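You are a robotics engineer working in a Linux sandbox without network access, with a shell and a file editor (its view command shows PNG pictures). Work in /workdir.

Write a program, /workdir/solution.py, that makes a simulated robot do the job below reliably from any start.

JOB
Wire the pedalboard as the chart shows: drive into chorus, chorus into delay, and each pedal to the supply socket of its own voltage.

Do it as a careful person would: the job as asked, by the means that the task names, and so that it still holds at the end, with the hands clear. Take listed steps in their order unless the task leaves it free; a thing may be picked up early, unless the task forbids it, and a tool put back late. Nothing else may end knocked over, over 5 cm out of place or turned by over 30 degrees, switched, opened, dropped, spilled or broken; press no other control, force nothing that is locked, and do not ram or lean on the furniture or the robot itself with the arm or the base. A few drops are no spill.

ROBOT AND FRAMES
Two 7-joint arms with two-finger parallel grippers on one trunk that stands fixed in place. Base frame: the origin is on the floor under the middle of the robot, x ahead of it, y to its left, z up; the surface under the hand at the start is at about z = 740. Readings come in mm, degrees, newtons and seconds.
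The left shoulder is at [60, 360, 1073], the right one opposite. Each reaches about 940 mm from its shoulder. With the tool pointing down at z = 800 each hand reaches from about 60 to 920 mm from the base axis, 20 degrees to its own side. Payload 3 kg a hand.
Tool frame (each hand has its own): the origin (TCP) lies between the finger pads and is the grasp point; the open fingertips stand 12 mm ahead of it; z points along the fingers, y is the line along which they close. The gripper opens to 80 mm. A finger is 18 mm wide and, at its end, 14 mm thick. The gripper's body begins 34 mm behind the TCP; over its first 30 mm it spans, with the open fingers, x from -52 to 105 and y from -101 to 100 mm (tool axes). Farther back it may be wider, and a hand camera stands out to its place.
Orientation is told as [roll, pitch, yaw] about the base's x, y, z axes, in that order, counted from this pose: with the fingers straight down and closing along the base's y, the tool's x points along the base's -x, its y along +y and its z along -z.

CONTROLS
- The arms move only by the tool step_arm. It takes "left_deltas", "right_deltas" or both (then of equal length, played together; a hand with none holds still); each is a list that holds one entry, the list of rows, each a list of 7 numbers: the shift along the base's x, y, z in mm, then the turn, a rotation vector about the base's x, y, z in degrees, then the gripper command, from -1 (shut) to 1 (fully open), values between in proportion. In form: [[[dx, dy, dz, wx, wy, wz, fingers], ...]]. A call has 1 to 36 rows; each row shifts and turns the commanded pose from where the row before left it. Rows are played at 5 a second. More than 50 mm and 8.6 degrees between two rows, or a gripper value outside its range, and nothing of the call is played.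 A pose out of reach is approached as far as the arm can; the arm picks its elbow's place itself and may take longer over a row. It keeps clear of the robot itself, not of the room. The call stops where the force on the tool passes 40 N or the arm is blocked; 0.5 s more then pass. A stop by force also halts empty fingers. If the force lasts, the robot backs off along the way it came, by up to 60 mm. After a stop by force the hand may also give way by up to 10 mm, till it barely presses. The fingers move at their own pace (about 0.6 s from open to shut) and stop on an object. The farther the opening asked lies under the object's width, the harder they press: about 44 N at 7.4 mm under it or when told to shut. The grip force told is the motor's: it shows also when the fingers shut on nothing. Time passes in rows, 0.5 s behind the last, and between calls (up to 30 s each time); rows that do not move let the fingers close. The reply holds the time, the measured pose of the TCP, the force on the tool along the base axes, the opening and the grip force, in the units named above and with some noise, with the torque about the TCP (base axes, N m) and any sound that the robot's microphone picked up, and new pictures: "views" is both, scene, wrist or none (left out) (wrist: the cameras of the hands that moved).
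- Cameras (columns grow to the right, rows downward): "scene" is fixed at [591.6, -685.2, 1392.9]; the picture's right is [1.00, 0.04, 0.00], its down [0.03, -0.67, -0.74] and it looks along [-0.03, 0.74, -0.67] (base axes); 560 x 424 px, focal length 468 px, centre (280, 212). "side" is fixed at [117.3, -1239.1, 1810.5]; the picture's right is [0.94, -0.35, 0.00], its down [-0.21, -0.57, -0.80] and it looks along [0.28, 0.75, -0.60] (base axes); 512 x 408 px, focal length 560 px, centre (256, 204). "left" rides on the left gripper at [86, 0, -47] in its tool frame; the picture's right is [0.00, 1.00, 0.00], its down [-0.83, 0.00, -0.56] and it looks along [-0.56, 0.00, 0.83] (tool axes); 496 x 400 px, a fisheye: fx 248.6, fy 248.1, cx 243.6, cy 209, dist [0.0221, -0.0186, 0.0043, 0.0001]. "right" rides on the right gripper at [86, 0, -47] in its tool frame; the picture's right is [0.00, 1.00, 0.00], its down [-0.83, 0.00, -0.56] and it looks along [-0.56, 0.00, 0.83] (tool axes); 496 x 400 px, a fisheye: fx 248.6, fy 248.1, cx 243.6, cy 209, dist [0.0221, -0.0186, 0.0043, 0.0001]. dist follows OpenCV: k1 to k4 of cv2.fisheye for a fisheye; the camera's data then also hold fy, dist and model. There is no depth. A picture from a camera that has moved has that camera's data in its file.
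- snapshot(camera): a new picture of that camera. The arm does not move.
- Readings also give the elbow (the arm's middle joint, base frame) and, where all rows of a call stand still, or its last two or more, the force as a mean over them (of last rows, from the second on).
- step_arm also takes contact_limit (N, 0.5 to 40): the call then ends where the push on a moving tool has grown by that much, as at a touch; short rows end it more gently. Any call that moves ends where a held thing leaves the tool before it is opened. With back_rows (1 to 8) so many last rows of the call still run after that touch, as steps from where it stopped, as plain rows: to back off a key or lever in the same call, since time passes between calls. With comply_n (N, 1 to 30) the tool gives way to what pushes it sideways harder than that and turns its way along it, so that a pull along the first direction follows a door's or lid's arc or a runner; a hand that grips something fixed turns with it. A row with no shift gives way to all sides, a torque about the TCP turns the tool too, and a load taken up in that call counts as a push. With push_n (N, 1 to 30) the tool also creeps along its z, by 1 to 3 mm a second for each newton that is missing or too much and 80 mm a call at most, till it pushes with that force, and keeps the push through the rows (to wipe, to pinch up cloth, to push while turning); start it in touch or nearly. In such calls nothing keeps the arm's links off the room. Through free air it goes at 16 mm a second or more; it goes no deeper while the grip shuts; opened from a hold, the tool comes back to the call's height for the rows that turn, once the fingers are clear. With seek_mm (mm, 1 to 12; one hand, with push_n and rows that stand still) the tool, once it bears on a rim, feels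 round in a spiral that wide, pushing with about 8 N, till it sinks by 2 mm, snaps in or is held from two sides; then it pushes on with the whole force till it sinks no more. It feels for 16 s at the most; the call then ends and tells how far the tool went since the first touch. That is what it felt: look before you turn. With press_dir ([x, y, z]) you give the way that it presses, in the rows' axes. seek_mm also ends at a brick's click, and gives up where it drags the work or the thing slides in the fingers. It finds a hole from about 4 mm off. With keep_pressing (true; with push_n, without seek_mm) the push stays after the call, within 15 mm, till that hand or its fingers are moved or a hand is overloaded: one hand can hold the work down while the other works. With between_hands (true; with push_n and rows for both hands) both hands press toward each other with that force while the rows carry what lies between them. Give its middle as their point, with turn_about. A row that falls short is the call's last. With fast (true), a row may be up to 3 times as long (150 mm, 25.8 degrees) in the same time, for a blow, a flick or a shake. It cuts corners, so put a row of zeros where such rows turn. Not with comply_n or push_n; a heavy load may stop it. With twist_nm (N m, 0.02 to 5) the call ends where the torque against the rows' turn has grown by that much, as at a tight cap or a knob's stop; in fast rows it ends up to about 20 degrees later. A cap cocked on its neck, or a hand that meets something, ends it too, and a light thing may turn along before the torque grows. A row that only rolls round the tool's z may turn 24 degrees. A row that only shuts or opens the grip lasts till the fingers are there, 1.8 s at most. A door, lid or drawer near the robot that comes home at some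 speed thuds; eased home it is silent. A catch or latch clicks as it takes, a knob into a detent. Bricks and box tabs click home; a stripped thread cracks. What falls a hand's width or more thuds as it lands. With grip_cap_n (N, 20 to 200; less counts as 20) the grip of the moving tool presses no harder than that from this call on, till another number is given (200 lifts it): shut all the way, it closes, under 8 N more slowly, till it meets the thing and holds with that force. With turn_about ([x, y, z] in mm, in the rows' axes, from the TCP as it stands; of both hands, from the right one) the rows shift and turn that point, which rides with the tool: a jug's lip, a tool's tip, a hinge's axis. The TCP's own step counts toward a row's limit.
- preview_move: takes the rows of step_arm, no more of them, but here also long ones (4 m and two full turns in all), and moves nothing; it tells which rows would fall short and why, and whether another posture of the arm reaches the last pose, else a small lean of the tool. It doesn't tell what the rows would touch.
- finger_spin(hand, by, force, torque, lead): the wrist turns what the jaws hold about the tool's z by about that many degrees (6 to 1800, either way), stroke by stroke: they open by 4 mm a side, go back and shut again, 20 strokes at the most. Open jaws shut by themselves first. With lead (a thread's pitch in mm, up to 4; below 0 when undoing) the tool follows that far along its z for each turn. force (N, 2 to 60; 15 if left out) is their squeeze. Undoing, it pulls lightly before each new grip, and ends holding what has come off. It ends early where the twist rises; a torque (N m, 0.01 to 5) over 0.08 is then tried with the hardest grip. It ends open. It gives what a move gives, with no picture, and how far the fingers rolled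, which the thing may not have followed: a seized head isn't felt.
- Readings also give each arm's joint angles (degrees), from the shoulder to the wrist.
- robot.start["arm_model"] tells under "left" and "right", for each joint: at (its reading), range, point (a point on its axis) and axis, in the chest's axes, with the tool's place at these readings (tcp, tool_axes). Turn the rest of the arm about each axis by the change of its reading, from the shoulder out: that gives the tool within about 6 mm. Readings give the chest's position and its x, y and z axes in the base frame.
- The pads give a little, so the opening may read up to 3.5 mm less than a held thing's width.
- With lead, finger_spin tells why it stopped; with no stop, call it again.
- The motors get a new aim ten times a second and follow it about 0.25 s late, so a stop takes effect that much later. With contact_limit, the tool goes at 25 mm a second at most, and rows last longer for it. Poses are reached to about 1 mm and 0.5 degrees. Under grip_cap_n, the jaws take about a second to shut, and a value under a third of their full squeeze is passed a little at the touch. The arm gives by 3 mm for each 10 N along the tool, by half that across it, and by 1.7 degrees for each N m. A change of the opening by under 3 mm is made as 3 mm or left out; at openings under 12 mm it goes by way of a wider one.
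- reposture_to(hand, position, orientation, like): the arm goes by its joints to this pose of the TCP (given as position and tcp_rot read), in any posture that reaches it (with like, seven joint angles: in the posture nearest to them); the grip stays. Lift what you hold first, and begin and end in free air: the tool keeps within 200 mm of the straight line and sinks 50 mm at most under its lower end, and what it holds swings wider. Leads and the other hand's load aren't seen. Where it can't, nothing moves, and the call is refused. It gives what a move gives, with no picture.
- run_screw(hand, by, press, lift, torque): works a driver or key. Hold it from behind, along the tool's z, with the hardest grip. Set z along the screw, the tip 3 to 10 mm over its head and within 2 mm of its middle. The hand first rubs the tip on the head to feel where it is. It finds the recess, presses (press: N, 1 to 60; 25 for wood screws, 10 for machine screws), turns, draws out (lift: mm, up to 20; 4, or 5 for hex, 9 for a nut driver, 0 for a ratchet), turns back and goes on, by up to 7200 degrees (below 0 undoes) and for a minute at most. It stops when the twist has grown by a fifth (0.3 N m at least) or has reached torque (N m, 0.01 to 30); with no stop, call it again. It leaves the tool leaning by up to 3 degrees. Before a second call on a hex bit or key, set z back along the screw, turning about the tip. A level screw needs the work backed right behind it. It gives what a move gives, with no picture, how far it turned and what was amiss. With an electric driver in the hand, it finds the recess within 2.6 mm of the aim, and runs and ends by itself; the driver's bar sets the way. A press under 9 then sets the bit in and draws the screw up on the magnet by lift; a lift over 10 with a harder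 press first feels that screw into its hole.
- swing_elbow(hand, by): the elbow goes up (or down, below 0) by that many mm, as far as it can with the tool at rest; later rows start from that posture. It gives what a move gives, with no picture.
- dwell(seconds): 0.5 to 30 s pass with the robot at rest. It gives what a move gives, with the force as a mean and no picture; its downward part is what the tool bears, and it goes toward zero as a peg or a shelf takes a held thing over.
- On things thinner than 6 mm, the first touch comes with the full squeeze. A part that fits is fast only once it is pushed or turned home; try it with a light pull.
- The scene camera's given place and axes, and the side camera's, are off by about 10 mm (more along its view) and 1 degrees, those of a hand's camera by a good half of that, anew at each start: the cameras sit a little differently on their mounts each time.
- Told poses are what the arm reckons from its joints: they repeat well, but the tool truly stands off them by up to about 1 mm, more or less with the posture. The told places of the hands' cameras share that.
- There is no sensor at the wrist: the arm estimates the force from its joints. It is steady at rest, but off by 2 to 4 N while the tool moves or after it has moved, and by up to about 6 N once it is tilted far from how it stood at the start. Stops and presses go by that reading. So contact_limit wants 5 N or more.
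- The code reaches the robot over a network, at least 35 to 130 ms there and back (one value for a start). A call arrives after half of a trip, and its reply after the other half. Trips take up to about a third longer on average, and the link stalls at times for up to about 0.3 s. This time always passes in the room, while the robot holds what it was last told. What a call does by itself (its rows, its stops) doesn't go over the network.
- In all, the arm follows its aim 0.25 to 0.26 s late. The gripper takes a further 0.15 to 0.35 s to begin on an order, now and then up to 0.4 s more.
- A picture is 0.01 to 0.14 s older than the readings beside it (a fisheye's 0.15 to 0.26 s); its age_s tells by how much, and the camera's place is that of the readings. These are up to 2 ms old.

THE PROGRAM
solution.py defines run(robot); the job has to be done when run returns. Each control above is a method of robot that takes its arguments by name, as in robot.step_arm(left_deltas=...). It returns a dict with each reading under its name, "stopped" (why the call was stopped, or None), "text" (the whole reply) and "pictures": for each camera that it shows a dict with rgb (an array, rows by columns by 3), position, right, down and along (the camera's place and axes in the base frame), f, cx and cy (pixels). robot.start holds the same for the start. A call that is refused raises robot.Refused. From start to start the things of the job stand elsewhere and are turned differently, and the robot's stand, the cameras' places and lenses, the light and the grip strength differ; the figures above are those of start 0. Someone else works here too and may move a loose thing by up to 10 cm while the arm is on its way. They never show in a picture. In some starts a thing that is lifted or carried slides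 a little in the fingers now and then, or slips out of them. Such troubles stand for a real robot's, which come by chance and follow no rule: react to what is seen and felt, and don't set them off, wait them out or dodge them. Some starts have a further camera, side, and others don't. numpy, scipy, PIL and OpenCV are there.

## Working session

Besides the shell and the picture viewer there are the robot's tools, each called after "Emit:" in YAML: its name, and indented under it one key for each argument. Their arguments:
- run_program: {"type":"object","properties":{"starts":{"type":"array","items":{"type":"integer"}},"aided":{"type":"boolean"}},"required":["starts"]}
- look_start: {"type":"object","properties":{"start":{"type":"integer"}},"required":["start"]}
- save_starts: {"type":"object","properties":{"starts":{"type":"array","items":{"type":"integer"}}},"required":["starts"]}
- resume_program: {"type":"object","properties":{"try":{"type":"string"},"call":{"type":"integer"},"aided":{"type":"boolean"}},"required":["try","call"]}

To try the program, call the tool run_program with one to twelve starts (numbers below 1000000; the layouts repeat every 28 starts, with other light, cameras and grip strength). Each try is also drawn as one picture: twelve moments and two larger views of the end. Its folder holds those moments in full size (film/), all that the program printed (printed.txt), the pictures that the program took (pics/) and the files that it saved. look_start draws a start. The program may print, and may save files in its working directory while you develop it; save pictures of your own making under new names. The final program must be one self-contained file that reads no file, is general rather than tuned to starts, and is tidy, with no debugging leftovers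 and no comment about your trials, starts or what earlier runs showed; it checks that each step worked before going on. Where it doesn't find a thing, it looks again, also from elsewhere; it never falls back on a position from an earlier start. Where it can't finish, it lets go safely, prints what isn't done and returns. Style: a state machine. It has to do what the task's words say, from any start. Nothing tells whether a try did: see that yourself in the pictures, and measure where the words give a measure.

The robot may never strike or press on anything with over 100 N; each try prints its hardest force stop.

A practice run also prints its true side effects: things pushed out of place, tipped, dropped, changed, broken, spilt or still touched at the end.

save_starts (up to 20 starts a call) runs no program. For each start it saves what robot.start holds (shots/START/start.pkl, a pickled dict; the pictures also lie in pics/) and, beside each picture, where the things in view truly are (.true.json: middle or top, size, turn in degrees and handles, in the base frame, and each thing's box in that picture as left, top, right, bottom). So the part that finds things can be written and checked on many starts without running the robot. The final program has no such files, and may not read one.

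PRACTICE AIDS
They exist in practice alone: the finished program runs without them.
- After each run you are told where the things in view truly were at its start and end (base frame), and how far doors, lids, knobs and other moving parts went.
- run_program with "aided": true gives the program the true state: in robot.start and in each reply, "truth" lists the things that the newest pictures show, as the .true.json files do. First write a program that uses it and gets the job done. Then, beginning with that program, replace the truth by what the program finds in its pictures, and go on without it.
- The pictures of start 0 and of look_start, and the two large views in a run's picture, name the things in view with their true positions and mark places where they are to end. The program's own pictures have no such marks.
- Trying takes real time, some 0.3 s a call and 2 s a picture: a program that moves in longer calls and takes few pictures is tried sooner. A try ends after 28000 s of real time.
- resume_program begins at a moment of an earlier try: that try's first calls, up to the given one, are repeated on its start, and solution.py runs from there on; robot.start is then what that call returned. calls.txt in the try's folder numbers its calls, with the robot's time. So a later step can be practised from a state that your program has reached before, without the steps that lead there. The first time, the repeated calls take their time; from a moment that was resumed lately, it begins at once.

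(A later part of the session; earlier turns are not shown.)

View /workdir/tmp/sc0.png

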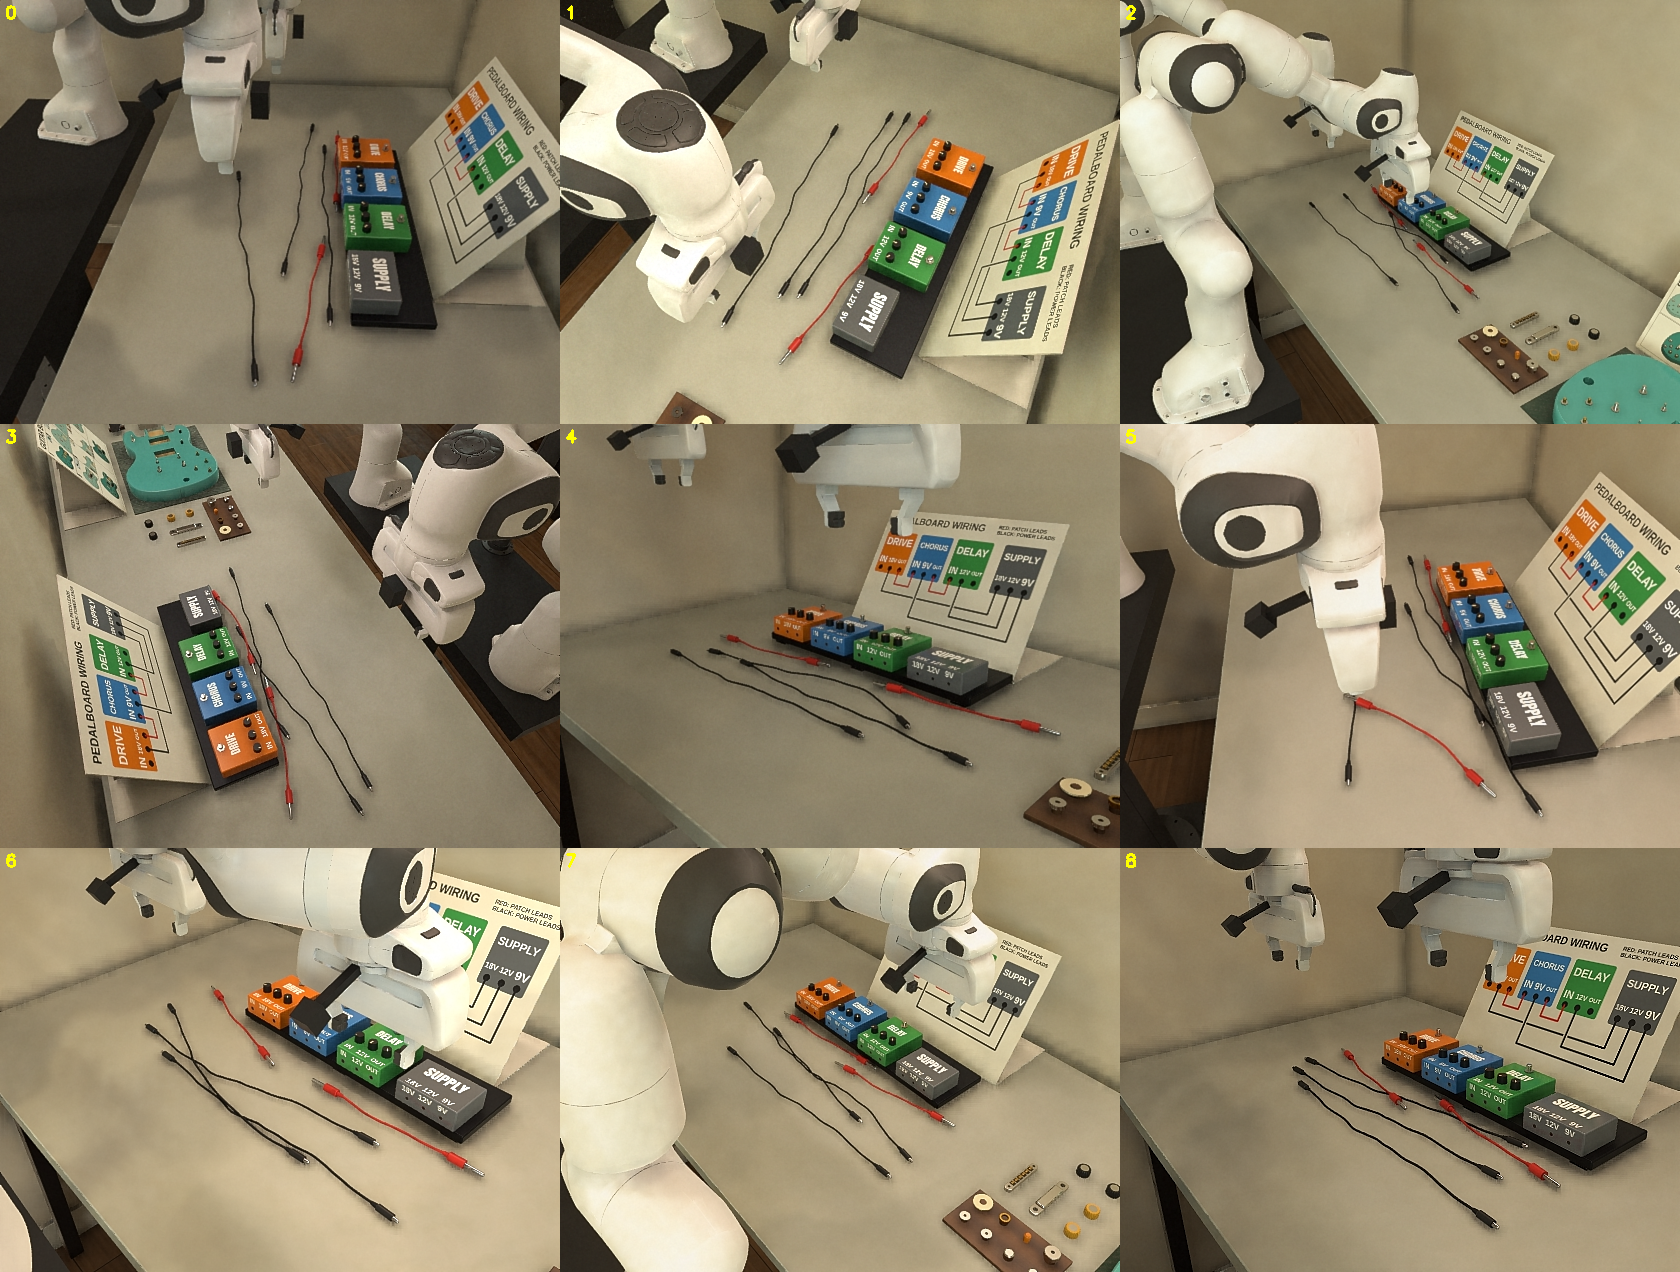

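View /workdir/tmp/a.png

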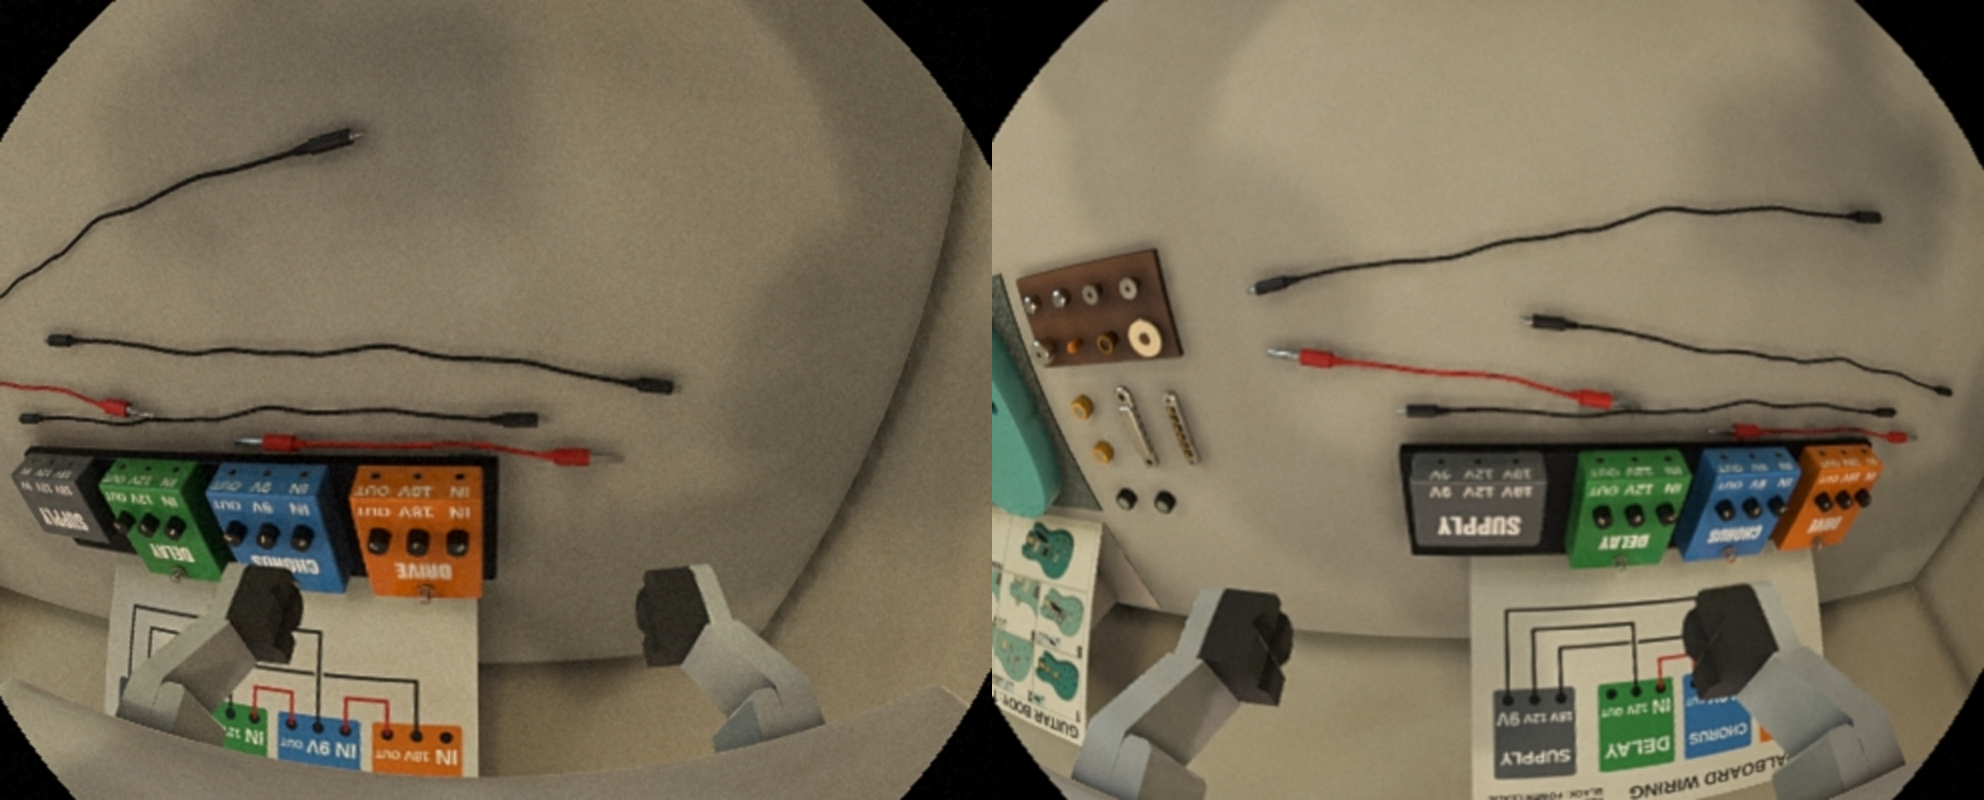

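View /workdir/tmp/sc1.png

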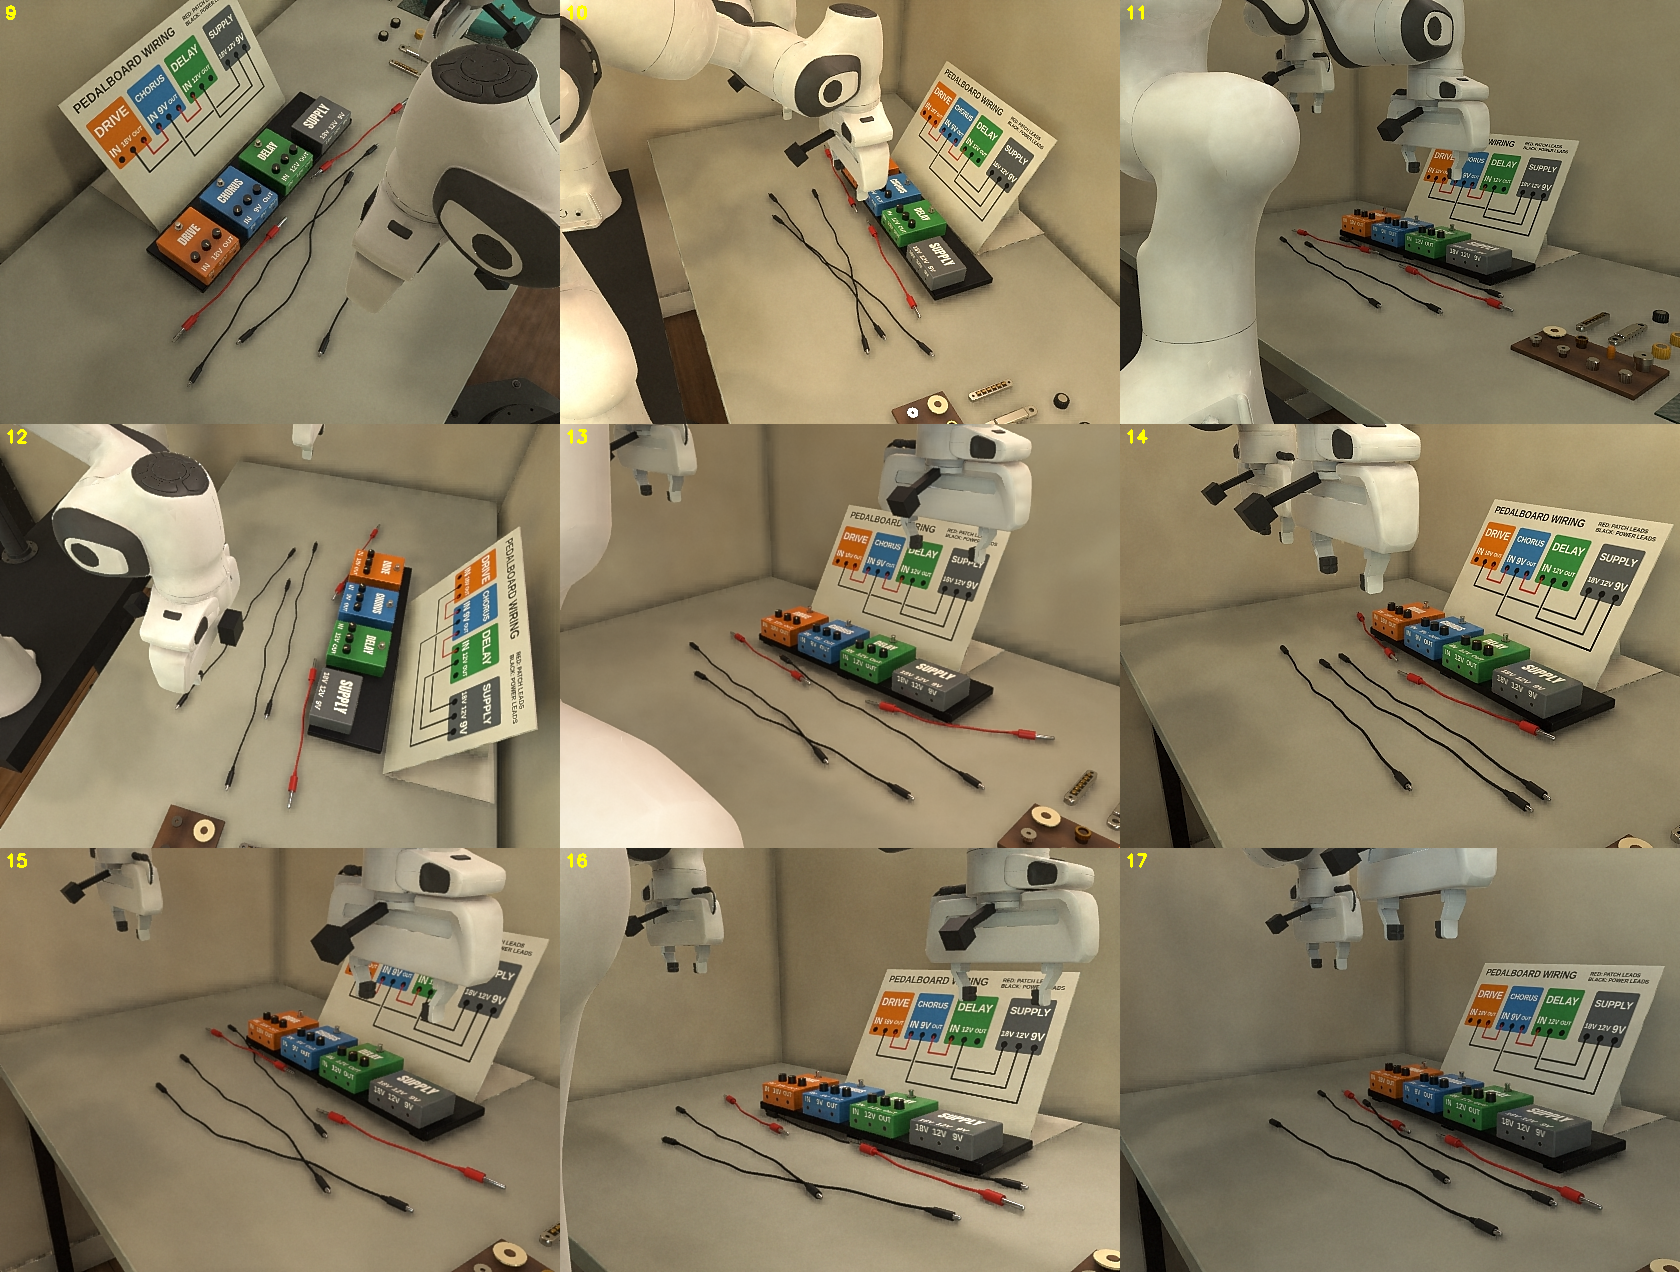

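View /workdir/tmp/sc2.png

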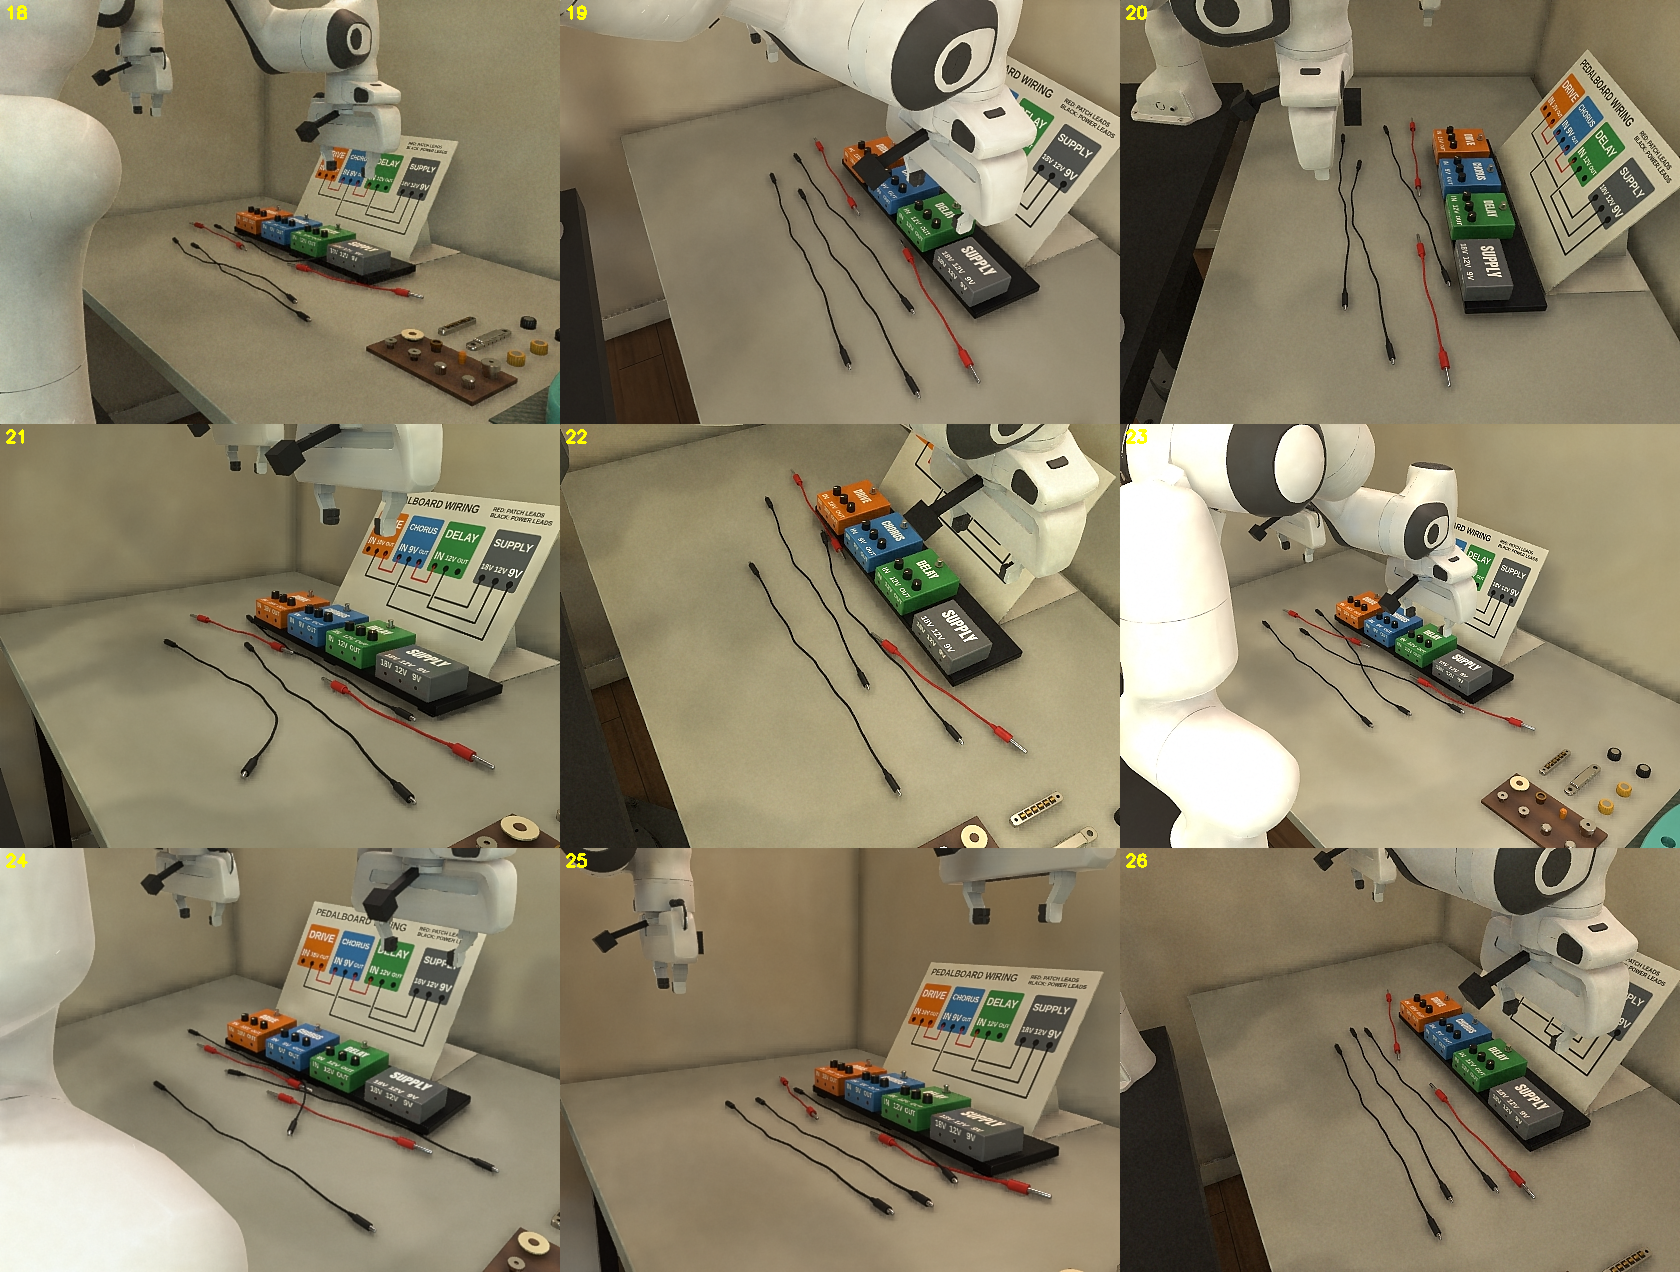

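```bash
cd /workdir; python3 -c "
import json,pickle,glob
for i in range(28):
    d=pickle.load(open(f'shots/{i}/start.pkl','rb'))
    th={}
    for f in glob.glob(f'shots/{i}/pics/*.true.json'):
        for t in json.load(open(f))['things']:
            th[(t['name'],tuple(t['centre']))]=t
    print(i,list(d['pictures'])[3:],d['left_position'],d['right_position'],d['chest position'],d['chest axes'][0], set(k[0] for k in th if 'p' != k[0][0]))
    print('    ',' '.join(f\"{k[0][:2]}({k[1][0]:.0f},{k[1][1]:.0f},{k[1][2]:.0f};{t['yaw']:.0f})\" for k,t in th.items() if 'plug' in k[0]))
"
```

```text
0 ['side'] [536.1, 244.1, 992.3] [496.3, -169.7, 1054.2] [0.2, -0.0, 1073.2] [1.0, 0.0004, 0.0] {'thumb wheel'}
     pa(685,327,747;177) pa(671,75,747;-3) pa(638,-62,747;170) pa(595,-310,747;-10) po(452,157,745;-171) po(532,-328,745;-171) po(621,373,745;174) po(568,-116,745;174) po(651,275,745;180) po(649,-217,745;180)
1 ['side'] [517.8, 228.3, 1006.5] [608.9, -220.8, 1006.5] [0.1, -0.0, 1073.0] [1.0, 0.0004, 0.0] {'switch ring'}
     pa(680,388,747;175) pa(658,137,747;-5) pa(721,19,747;170) pa(678,-230,747;-10) po(505,259,745;-176) po(542,-231,745;-176) po(603,356,745;-180) po(606,-136,745;-180) po(641,372,745;180) po(638,-119,745;180)
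2 ['side'] [518.6, 95.1, 1031.2] [527.8, -290.2, 1032.5] [-0.1, -0.2, 1072.8] [1.0, 0.0004, 0.0] {'thumb wheel'}
     pa(751,216,747;166) pa(708,-31,747;-10) pa(687,-154,747;178) pa(679,-406,747;-2) po(527,231,745;-179) po(533,-261,745;-179) po(648,225,745;-3) po(706,-250,745;-7) po(711,42,746;179) po(604,-435,745;-11)
3 ['side'] [432.7, 299.2, 1072.2] [527.9, -148.1, 1080.0] [-0.1, 0.1, 1072.9] [1.0, 0.0004, 0.0] {'thumb wheel'}
     pa(692,435,747;-17) pa(639,189,747;175) pa(649,108,747;175) pa(669,-140,747;11) po(573,491,746;-171) po(646,5,745;5) po(532,457,745;-178) po(551,-34,745;-178) po(645,295,746;-161) po(600,-192,745;-2)
4 ['side'] [615.8, 320.8, 1087.0] [515.4, -259.8, 1061.0] [-0.1, 0.0, 1073.0] [1.0, 0.0004, 0.0] {'thumb wheel'}
     pa(721,329,747;-173) pa(750,78,747;7) pa(756,-98,747;-169) pa(791,-348,747;8) po(592,330,745;-179) po(598,-161,745;-179) po(656,179,745;178) po(640,-312,745;178) po(651,279,745;-167) po(673,-194,745;-25)
5 ['side'] [492.4, 201.2, 1067.7] [563.3, -262.6, 1003.7] [-0.1, -0.0, 1073.0] [1.0, 0.0004, 0.0] {'thumb wheel'}
     pa(780,296,747;177) pa(767,44,747;-2) pa(574,-107,747;51) pa(731,-299,747;-151) po(600,242,745;173) po(540,-246,745;-6) po(704,133,745;5) po(796,-346,745;-166) po(745,315,745;-179) po(767,-175,746;-12)
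6 ['side'] [520.4, 242.6, 1003.4] [505.0, -193.2, 999.4] [0.0, 0.1, 1072.9] [1.0, 0.0004, 0.0] {'thumb wheel'}
     pa(695,368,747;163) pa(622,127,747;-17) pa(636,-11,747;-176) pa(653,-263,747;4) po(591,385,745;164) po(494,-89,745;5) po(494,249,745;-178) po(507,-242,745;1) po(521,348,745;-179) po(593,-135,745;8)
7 ['side'] [496.4, 164.6, 1027.2] [601.7, -257.7, 1065.8] [0.1, 0.2, 1073.1] [1.0, 0.0004, 0.0] {'switch ring'}
     pa(650,224,747;-175) pa(673,-27,747;5) pa(625,-15,747;-170) pa(669,-263,747;10) po(462,205,745;-177) po(485,-286,745;-177) po(593,344,745;-5) po(540,-144,745;178) po(586,200,745;172) po(546,-284,745;-8)
8 ['side'] [561.0, 281.4, 984.6] [555.7, -162.8, 1055.6] [-0.1, 0.0, 1073.3] [1.0, 0.0004, 0.0] {'thumb wheel'}
     pa(708,350,747;168) pa(656,104,747;-16) pa(712,45,747;176) pa(674,-203,747;-8) po(561,271,745;178) po(547,-221,745;178) po(631,367,745;-171) po(713,-118,745;-174) po(587,338,745;-176) po(625,-152,745;-176)
9 ['side'] [509.8, 214.4, 1085.6] [641.1, -205.0, 1026.9] [-0.1, -0.0, 1072.9] [1.0, 0.0004, 0.0] {'thumb wheel'}
     pa(767,375,747;178) pa(758,123,747;-2) pa(764,-47,747;171) pa(723,-296,747;-9) po(699,425,745;7) po(709,-64,745;-172) po(555,257,745;-169) po(654,-224,745;-169) po(673,323,745;169) po(709,-153,745;-10)
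10 ['side'] [512.0, 207.7, 1006.3] [514.8, -178.4, 1059.0] [0.0, 0.1, 1073.0] [1.0, 0.0, 0.0] {'thumb wheel'}
     pa(686,367,747;173) pa(656,117,747;-7) pa(659,17,747;175) pa(637,-234,747;-5) po(468,133,745;-160) po(607,-337,745;16) po(482,219,745;11) po(546,-268,745;-175) po(586,197,745;176) po(507,-286,745;-12)
11 ['side'] [621.5, 308.3, 1067.8] [501.5, -251.3, 988.6] [0.0, -0.2, 1073.1] [1.0, 0.0, 0.0] {'thumb wheel'}
     pa(622,350,747;-174) pa(650,99,747;6) pa(625,-64,747;176) pa(606,-315,747;-4) po(553,316,745;168) po(450,-165,745;168) po(670,222,745;178) po(649,-269,745;178) po(575,236,745;172) po(512,-251,745;172)
12 ['side'] [563.5, 169.9, 1073.4] [533.2, -326.2, 1011.5] [0.0, -0.1, 1073.0] [1.0, 0.0, 0.0] {'thumb wheel'}
     pa(711,341,747;168) pa(660,94,747;-12) pa(659,-146,747;-174) pa(683,-397,747;6) po(517,196,745;169) po(425,-286,745;169) po(539,81,745;-176) po(571,-409,745;-177) po(570,234,745;-177) po(596,-257,745;-177)
13 ['side'] [533.0, 309.7, 1088.0] [634.3, -212.1, 1065.0] [-0.1, -0.0, 1073.0] [1.0, 0.0004, 0.0] {'switch ring'}
     pa(711,357,747;171) pa(671,108,747;-9) pa(698,-72,747;-165) pa(793,-304,747;29) po(545,255,745;179) po(538,-237,745;-1) po(615,383,745;-9) po(520,-99,746;175) po(707,191,745;170) po(626,-293,745;170)
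14 ['side'] [563.9, 238.7, 990.1] [491.8, -147.1, 1010.7] [-0.0, 0.1, 1073.1] [1.0, 0.0004, 0.0] {'thumb wheel'}
     pa(823,424,747;161) pa(753,182,747;-14) pa(727,78,747;-170) pa(769,-171,747;10) po(597,324,745;174) po(547,-165,745;174) po(632,218,745;-180) po(634,-274,745;-180) po(674,221,745;179) po(667,-270,745;179)
15 ['side'] [553.3, 307.3, 1012.3] [613.4, -260.4, 1017.7] [-0.1, 0.0, 1073.0] [1.0, 0.0004, 0.0] {'thumb wheel'}
     pa(757,403,747;3) pa(768,151,747;-178) pa(720,-46,747;-168) pa(772,-293,747;12) po(541,211,745;-2) po(641,-265,745;-165) po(636,308,745;177) po(592,-178,745;164) po(805,404,745;175) po(677,-70,745;-15)
16 ['side'] [552.5, 278.0, 1026.4] [637.4, -287.6, 995.9] [-0.2, 0.1, 1073.1] [1.0, 0.0, 0.0] {'switch ring'}
     pa(684,368,747;165) pa(622,124,747;-10) pa(653,-48,747;175) pa(630,-299,747;-5) po(573,372,745;173) po(492,-112,746;-28) po(465,212,745;-173) po(553,-269,745;10) po(674,209,745;178) po(685,-282,745;11)
17 ['side'] [635.3, 271.1, 1019.8] [532.6, -145.1, 1063.1] [0.1, -0.1, 1073.0] [1.0, 0.0004, 0.0] {'thumb wheel'}
     pa(707,348,747;171) pa(671,99,747;-8) pa(695,1,747;178) pa(686,-251,747;-2) po(511,255,745;-175) po(552,-235,745;-175) po(667,386,745;172) po(597,-101,745;1) po(703,264,746;-70) po(653,-223,745;-179)
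18 ['side'] [467.9, 276.9, 1074.5] [643.9, -168.4, 991.5] [0.2, 0.1, 1072.8] [1.0, 0.0, 0.0] {'thumb wheel', 'switch ring'}
     pa(686,478,747;-172) pa(673,228,747;-12) pa(690,27,747;-165) pa(760,-215,747;18) po(571,374,745;-12) po(570,-106,745;167) po(588,304,745;178) po(536,-183,745;-6) po(726,432,746;179)
19 ['side'] [578.2, 330.0, 1052.2] [611.5, -191.3, 1052.4] [-0.1, 0.0, 1072.9] [1.0, 0.0, 0.0] {'switch ring'}
     pa(718,410,747;173) pa(687,160,747;-7) pa(715,-5,747;170) pa(673,-253,747;-10) po(569,329,745;173) po(509,-158,745;173) po(605,247,745;177) po(577,-244,745;177) po(649,379,745;-180) po(650,-112,745;-180)
20 ['side'] [656.2, 242.2, 1037.3] [466.9, -259.5, 1031.9] [-0.3, -0.0, 1073.0] [1.0, 0.0, 0.0] {'thumb wheel'}
     pa(642,250,747;178) pa(634,-2,747;-2) pa(622,-181,747;-177) pa(637,-432,747;3) po(464,192,745;1) po(481,-299,745;-178) po(504,82,745;-8) po(554,-402,745;-170) po(573,228,745;-170) po(662,-256,745;-170)
21 ['side'] [659.8, 180.8, 1059.9] [539.8, -275.2, 1024.3] [-0.1, -0.0, 1072.9] [1.0, 0.0004, 0.0] {'thumb wheel'}
     pa(603,298,747;15) pa(648,50,747;-173) pa(632,-130,747;-178) pa(643,-382,747;3) po(605,92,745;170) po(524,-392,745;169) po(491,189,745;-169) po(408,-258,745;-51) po(689,234,746;14) po(654,-256,745;-179)
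22 ['side'] [496.3, 195.2, 1075.8] [642.5, -259.3, 1077.7] [0.1, -0.0, 1073.0] [1.0, 0.0, 0.0] {'switch ring'}
     pa(698,385,747;174) pa(672,134,747;-6) pa(632,-113,747;-163) pa(705,-354,747;17) po(504,156,745;-179) po(512,-336,745;-179) po(609,329,745;175) po(563,-160,745;-5) po(662,177,745;-14) po(637,-308,745;-175)
23 ['side'] [564.4, 226.4, 991.1] [562.8, -210.8, 990.9] [0.1, -0.0, 1073.0] [1.0, 0.0004, 0.0] {'switch ring'}
     pa(614,368,747;-172) pa(657,120,747;11) pa(660,-100,747;-174) pa(708,-346,747;16) po(532,359,745;174) po(478,-129,745;174) po(675,321,745;173) po(560,-153,745;3) po(586,260,745;-179) po(647,-223,745;-174)
24 ['side'] [633.2, 248.4, 1032.1] [605.1, -240.0, 1064.7] [0.2, 0.0, 1073.1] [1.0, 0.0004, 0.0] {'switch ring'}
     pa(642,270,747;3) pa(660,19,747;-178) pa(609,14,747;-172) pa(645,-236,747;8) po(481,209,745;177) po(460,-282,745;177) po(613,147,745;-160) po(678,-337,745;-179) po(675,362,746;3) po(554,-67,746;134)
25 ['side'] [433.8, 279.7, 988.6] [668.0, -205.3, 1085.5] [-0.1, -0.1, 1073.0] [1.0, 0.0004, 0.0] {'switch ring'}
     pa(720,473,747;167) pa(662,228,747;-13) pa(695,56,747;-178) pa(742,-189,747;17) po(554,363,745;-179) po(561,-129,745;-179) po(712,382,745;-179) po(690,-105,746;-30) po(613,354,745;180) po(614,-137,745;180)
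26 ['side'] [631.0, 296.7, 1057.1] [602.4, -266.0, 1051.5] [0.1, -0.1, 1073.0] [1.0, 0.0004, 0.0] {'switch ring'}
     pa(707,366,747;158) pa(615,132,747;-21) pa(623,-32,747;-179) pa(627,-284,747;1) po(501,202,745;175) po(463,-288,745;175) po(557,248,745;175) po(512,-241,745;175) po(588,232,745;179) po(584,-259,745;179)
27 ['side'] [536.5, 338.8, 1049.6] [613.2, -169.6, 1033.2] [0.1, -0.1, 1073.0] [1.0, 0.0004, 0.0] {'switch ring'}
     pa(667,342,747;179) pa(665,90,747;-1) pa(705,-6,747;5) pa(717,-258,747;-179) po(577,430,745;174) po(524,-59,745;174) po(593,212,745;-176) po(628,-278,745;-176) po(719,397,745;180) po(719,-94,745;180)
```

```bash
cd /workdir; mkdir -p dev; cat > dev/lib0.py <<'E'
import math, pickle, time
import numpy as np, cv2
from scipy.spatial.transform import Rotation as Rot
R0 = np.diag([-1.0, 1.0, -1.0])
def ori(roll=0,pitch=0,yaw=0):
    return Rot.from_euler('xyz',[roll,pitch,yaw],degrees=True).as_matrix()@R0
class X:
    def __init__(s,robot):
        s.r=robot; s.last=robot.start; s.g={h:(s.last[h+'_width']/40-1 if s.last[h+'_finger_force']<5 else -1) for h in('left','right')}; s.log=[]
        for h in s.g: s.g[h]=float(np.clip(s.g[h],-1,1))
    def pose(s,h):
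        return np.array(s.last[h+'_position'],float), ori(*s.last[h+'_tcp_rot'])
    def keep(s,rep,tag=''):
        s.last=rep; s.log.append((tag,rep)); return rep
    def go(s,h,p=None,R=None,g=None,views='none',step=40,tag='',hold=0,**kw):
        p0,Rr=s.pose(h)
        p=p0 if p is None else np.array(p,float); R=Rr if R is None else R
        w=Rot.from_matrix(R@Rr.T).as_rotvec(degrees=True); d=p-p0
        n=int(max(1,math.ceil(np.linalg.norm(d)/step),math.ceil(np.linalg.norm(w)/8)))
        if g is not None: s.g[h]=g
        rows=[list(map(float,d/n))+list(map(float,w/n))+[s.g[h]]]*n+[[0]*6+[s.g[h]]]*hold
        t=time.time()
        for i in range(0,len(rows),36):
            rep=s.r.step_arm(**{h+'_deltas':[rows[i:i+36]]},views=views if i+36>=len(rows) else 'none',**kw)
        s.keep(rep,tag)
        print(tag,h,'t',rep['time_s'],'want',np.round(p,1),'got',rep[h+'_position'],rep[h+'_tcp_rot'],'F',rep[h+'_contact_force'],'w',rep[h+'_width'],rep[h+'_finger_force'],'stop',rep['stopped'],'J',rep[h+'_joint angles'],'real %.1f'%(time.time()-t))
        return rep
    def snap(s,cam,tag=''):
        rep=s.r.snapshot(camera=cam); s.log.append((tag,dict(s.last,**rep))); return rep
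    def save(s,name='log.pkl'):
        pickle.dump(s.log,open(name,'wb'))
E
cat > dev/e1.py <<'E'
def run(robot):
    x=X(robot)
    x.go('left',[480,420,1050],ori())
    rep=x.go('right',[520,0,1000],ori(0,25,0),views='wrist',tag='top',hold=2)
    print(rep['text']); print(rep.keys())
    for y in (200,110,20,-90):
        x.go('right',[640,y,850],ori(0,0,0),views='wrist',tag=f'a{y}',hold=2)
    for y in (-90,20,110,200):
        x.go('right',[650,y,790],ori(0,0,0),views='wrist',tag=f'b{y}',hold=2)
    x.go('right',[650,100,830],ori(0,0,0))
    x.go('right',[650,100,830],ori(0,0,45),views='wrist',tag='c1',hold=2)
    x.go('right',[650,100,830],ori(0,0,-45),views='wrist',tag='c2',hold=2)
    x.go('right',[650,-50,900],ori(0,25,0),views='wrist',tag='c3',hold=2)
    x.go('right',[568,-116,790],ori(0,0,-96),views='wrist',tag='plug1',hold=2)
    x.go('right',[568,-116,790],ori(0,0,0),views='wrist',tag='plug2',hold=2)
    x.go('right',[595,-310,780],ori(0,0,0),views='wrist',tag='plug3',hold=2)
    x.go('right',[500,-200,900],ori(0,0,0),g=-0.65,views='wrist',tag='closed',hold=4)
    x.go('left',[500,50,930],ori(0,0,-90),views='wrist',tag='other',hold=2)
    rep=x.snap('scene'); print(rep.keys(), rep['text'])
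    x.save()
E
cat dev/lib0.py dev/e1.py > solution.py
```

```text
(no output)
```

Emit:
run_program:
  starts: [0]
  aided: true

```text
start 0: the program ran to its end; ended at 44 s after 20 calls; force stops 0; side effects: none; picture: runs/004_start0/film.png
truly, at the start (base frame, mm): patch lead middle [677.0, 201.0, 743.0]; patch plug middle [685.0, 327.0, 747.0], turned 177.0 degrees; patch plug middle [671.0, 75.0, 747.0], turned -3.0 degrees; patch lead middle [616.0, -186.0, 743.0]; patch plug middle [638.0, -62.0, 747.0], turned 170.0 degrees; patch plug middle [595.0, -310.0, 747.0], turned -10.0 degrees; power lead middle [492.0, -85.0, 742.0]; power plug middle [452.0, 157.0, 745.0], turned -171.0 degrees; power plug middle [532.0, -328.0, 745.0], turned -171.0 degrees; power lead middle [594.0, 129.0, 742.0]; power plug middle [621.0, 373.0, 745.0], turned 174.0 degrees; power plug middle [568.0, -116.0, 745.0], turned 174.0 degrees; power lead middle [650.0, 29.0, 742.0]; power plug middle [651.0, 275.0, 745.0], turned 180.0 degrees; power plug middle [649.0, -217.0, 745.0], turned 180.0 degrees; thumb wheel middle [516.0, -456.0, 758.0], turned -90.0 degrees
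truly, at the end (base frame, mm): patch lead middle [677.0, 201.0, 743.0]; patch plug middle [685.0, 327.0, 747.0], turned 177.0 degrees; patch plug middle [671.0, 75.0, 747.0], turned -3.0 degrees; patch lead middle [616.0, -186.0, 743.0]; patch plug middle [638.0, -62.0, 747.0], turned 170.0 degrees; patch plug middle [595.0, -310.0, 747.0], turned -10.0 degrees; power lead middle [492.0, -85.0, 742.0]; power plug middle [452.0, 157.0, 745.0], turned -171.0 degrees; power plug middle [532.0, -328.0, 745.0], turned -171.0 degrees; power lead middle [594.0, 129.0, 742.0]; power plug middle [621.0, 373.0, 745.0], turned 174.0 degrees; power plug middle [568.0, -116.0, 745.0], turned 174.0 degrees; power lead middle [650.0, 29.0, 742.0]; power plug middle [651.0, 275.0, 745.0], turned 180.0 degrees; power plug middle [649.0, -217.0, 745.0], turned 180.0 degrees; thumb wheel middle [516.0, -456.0, 758.0], turned -90.0 degrees
9.7] [-0.1, -0.1, 0.3] F [0.6, -0.5, -0.4] w 79.9 0.0 stop None J [20.5, 32.6, 4.8, 107.0, -4.1, 40.4, 27.3] real 2.3
b-90 right t 13.7 want [650. -90. 790.] got [650.8, -89.8, 790.0] [0.0, 0.2, -0.2] F [2.0, -1.0, 1.1] w 79.9 0.0 stop None J [20.6, 40.9, 4.1, 103.0, -4.4, 36.5, 27.5] real 1.9
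b20 right t 15.3 want [650.  20. 790.] got [649.6, 19.6, 790.4] [-0.1, -0.1, 0.2] F [1.8, -0.2, 0.9] w 79.9 0.0 stop None J [29.0, 48.4, 4.5, 88.6, -5.1, 43.1, 35.6] real 2.5
b110 right t 17.0 want [650. 110. 790.] got [649.7, 109.7, 789.9] [-0.1, -0.1, 0.2] F [0.9, -0.3, -1.0] w 79.9 0.1 stop None J [35.4, 58.6, 4.7, 69.5, -5.3, 52.1, 40.9] real 2.3
b200 right t 18.3 want [650. 200. 790.] got [649.2, 185.2, 790.4] [-0.1, 0.0, -0.4] F [-0.2, -0.8, -0.2] w 79.9 0.0 stop None J [41.4, 79.9, 4.5, 29.6, -4.8, 70.7, 44.2] real 1.9
 right t 19.8 want [650. 100. 830.] got [649.9, 100.0, 829.5] [0.1, -0.1, 0.2] F [0.8, 0.5, -1.0] w 79.9 0.2 stop None J [35.7, 52.9, 3.2, 73.6, -3.1, 53.4, 39.2] real 1.6
c1 right t 22.0 want [650. 100. 830.] got [650.4, 99.7, 829.5] [0.1, 0.2, 44.9] F [2.5, -0.6, 0.7] w 79.9 0.0 stop None J [30.2, 53.7, 11.0, 72.9, -10.8, 54.6, -1.8] real 3.1
c2 right t 25.5 want [650. 100. 830.] got [650.3, 100.2, 829.6] [0.1, 0.1, -44.9] F [0.1, -1.4, -0.4] w 79.9 0.0 stop None J [41.3, 53.0, -4.8, 73.4, 4.9, 53.7, 80.4] real 3.5
c3 right t 27.9 want [650. -50. 900.] got [650.5, -50.7, 900.4] [-0.1, 24.8, 0.0] F [2.9, -3.5, 1.3] w 79.9 0.1 stop None J [20.3, 46.7, 6.5, 71.7, 5.7, 84.4, 23.9] real 2.9
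plug1 right t 31.6 want [ 568. -116.  790.] got [568.7, -115.6, 790.6] [0.1, 0.3, -96.1] F [1.5, -0.1, -0.4] w 79.9 0.1 stop None J [42.8, 31.6, -15.8, 122.7, 18.3, 27.6, 109.0] real 4.0
plug2 right t 35.2 want [ 568. -116.  790.] got [566.8, -115.1, 790.2] [-0.2, -0.3, 0.1] F [2.5, -0.7, 0.1] w 79.9 0.0 stop None J [23.6, 30.2, 2.0, 123.5, -3.1, 26.1, 28.0] real 3.7
plug3 right t 37.2 want [ 595. -310.  780.] got [594.4, -310.5, 779.7] [-0.1, 0.1, -0.3] F [1.4, 0.6, 0.5] w 79.9 0.0 stop None J [4.4, 29.0, 0.7, 128.4, -1.3, 22.8, 6.6] real 2.6
closed right t 39.7 want [ 500. -200.  900.] got [500.4, -200.0, 900.5] [0.0, 0.0, 0.1] F [2.0, -0.7, 0.2] w 14.0 0.0 stop None J [14.6, 3.4, 5.3, 143.4, -0.6, 33.2, 20.3] real 2.7
other left t 43.9 want [500.  50. 930.] got [499.6, 50.4, 930.1] [0.2, 0.0, -90.0] F [-0.8, 1.8, 1.2] w 79.9 0.1 stop None J [22.9, 9.8, 12.3, 129.2, -3.2, 41.2, -52.5] real 3.7
dict_keys(['stopped', 'text', 'taken', 'truth', 'pictures']) taken
```

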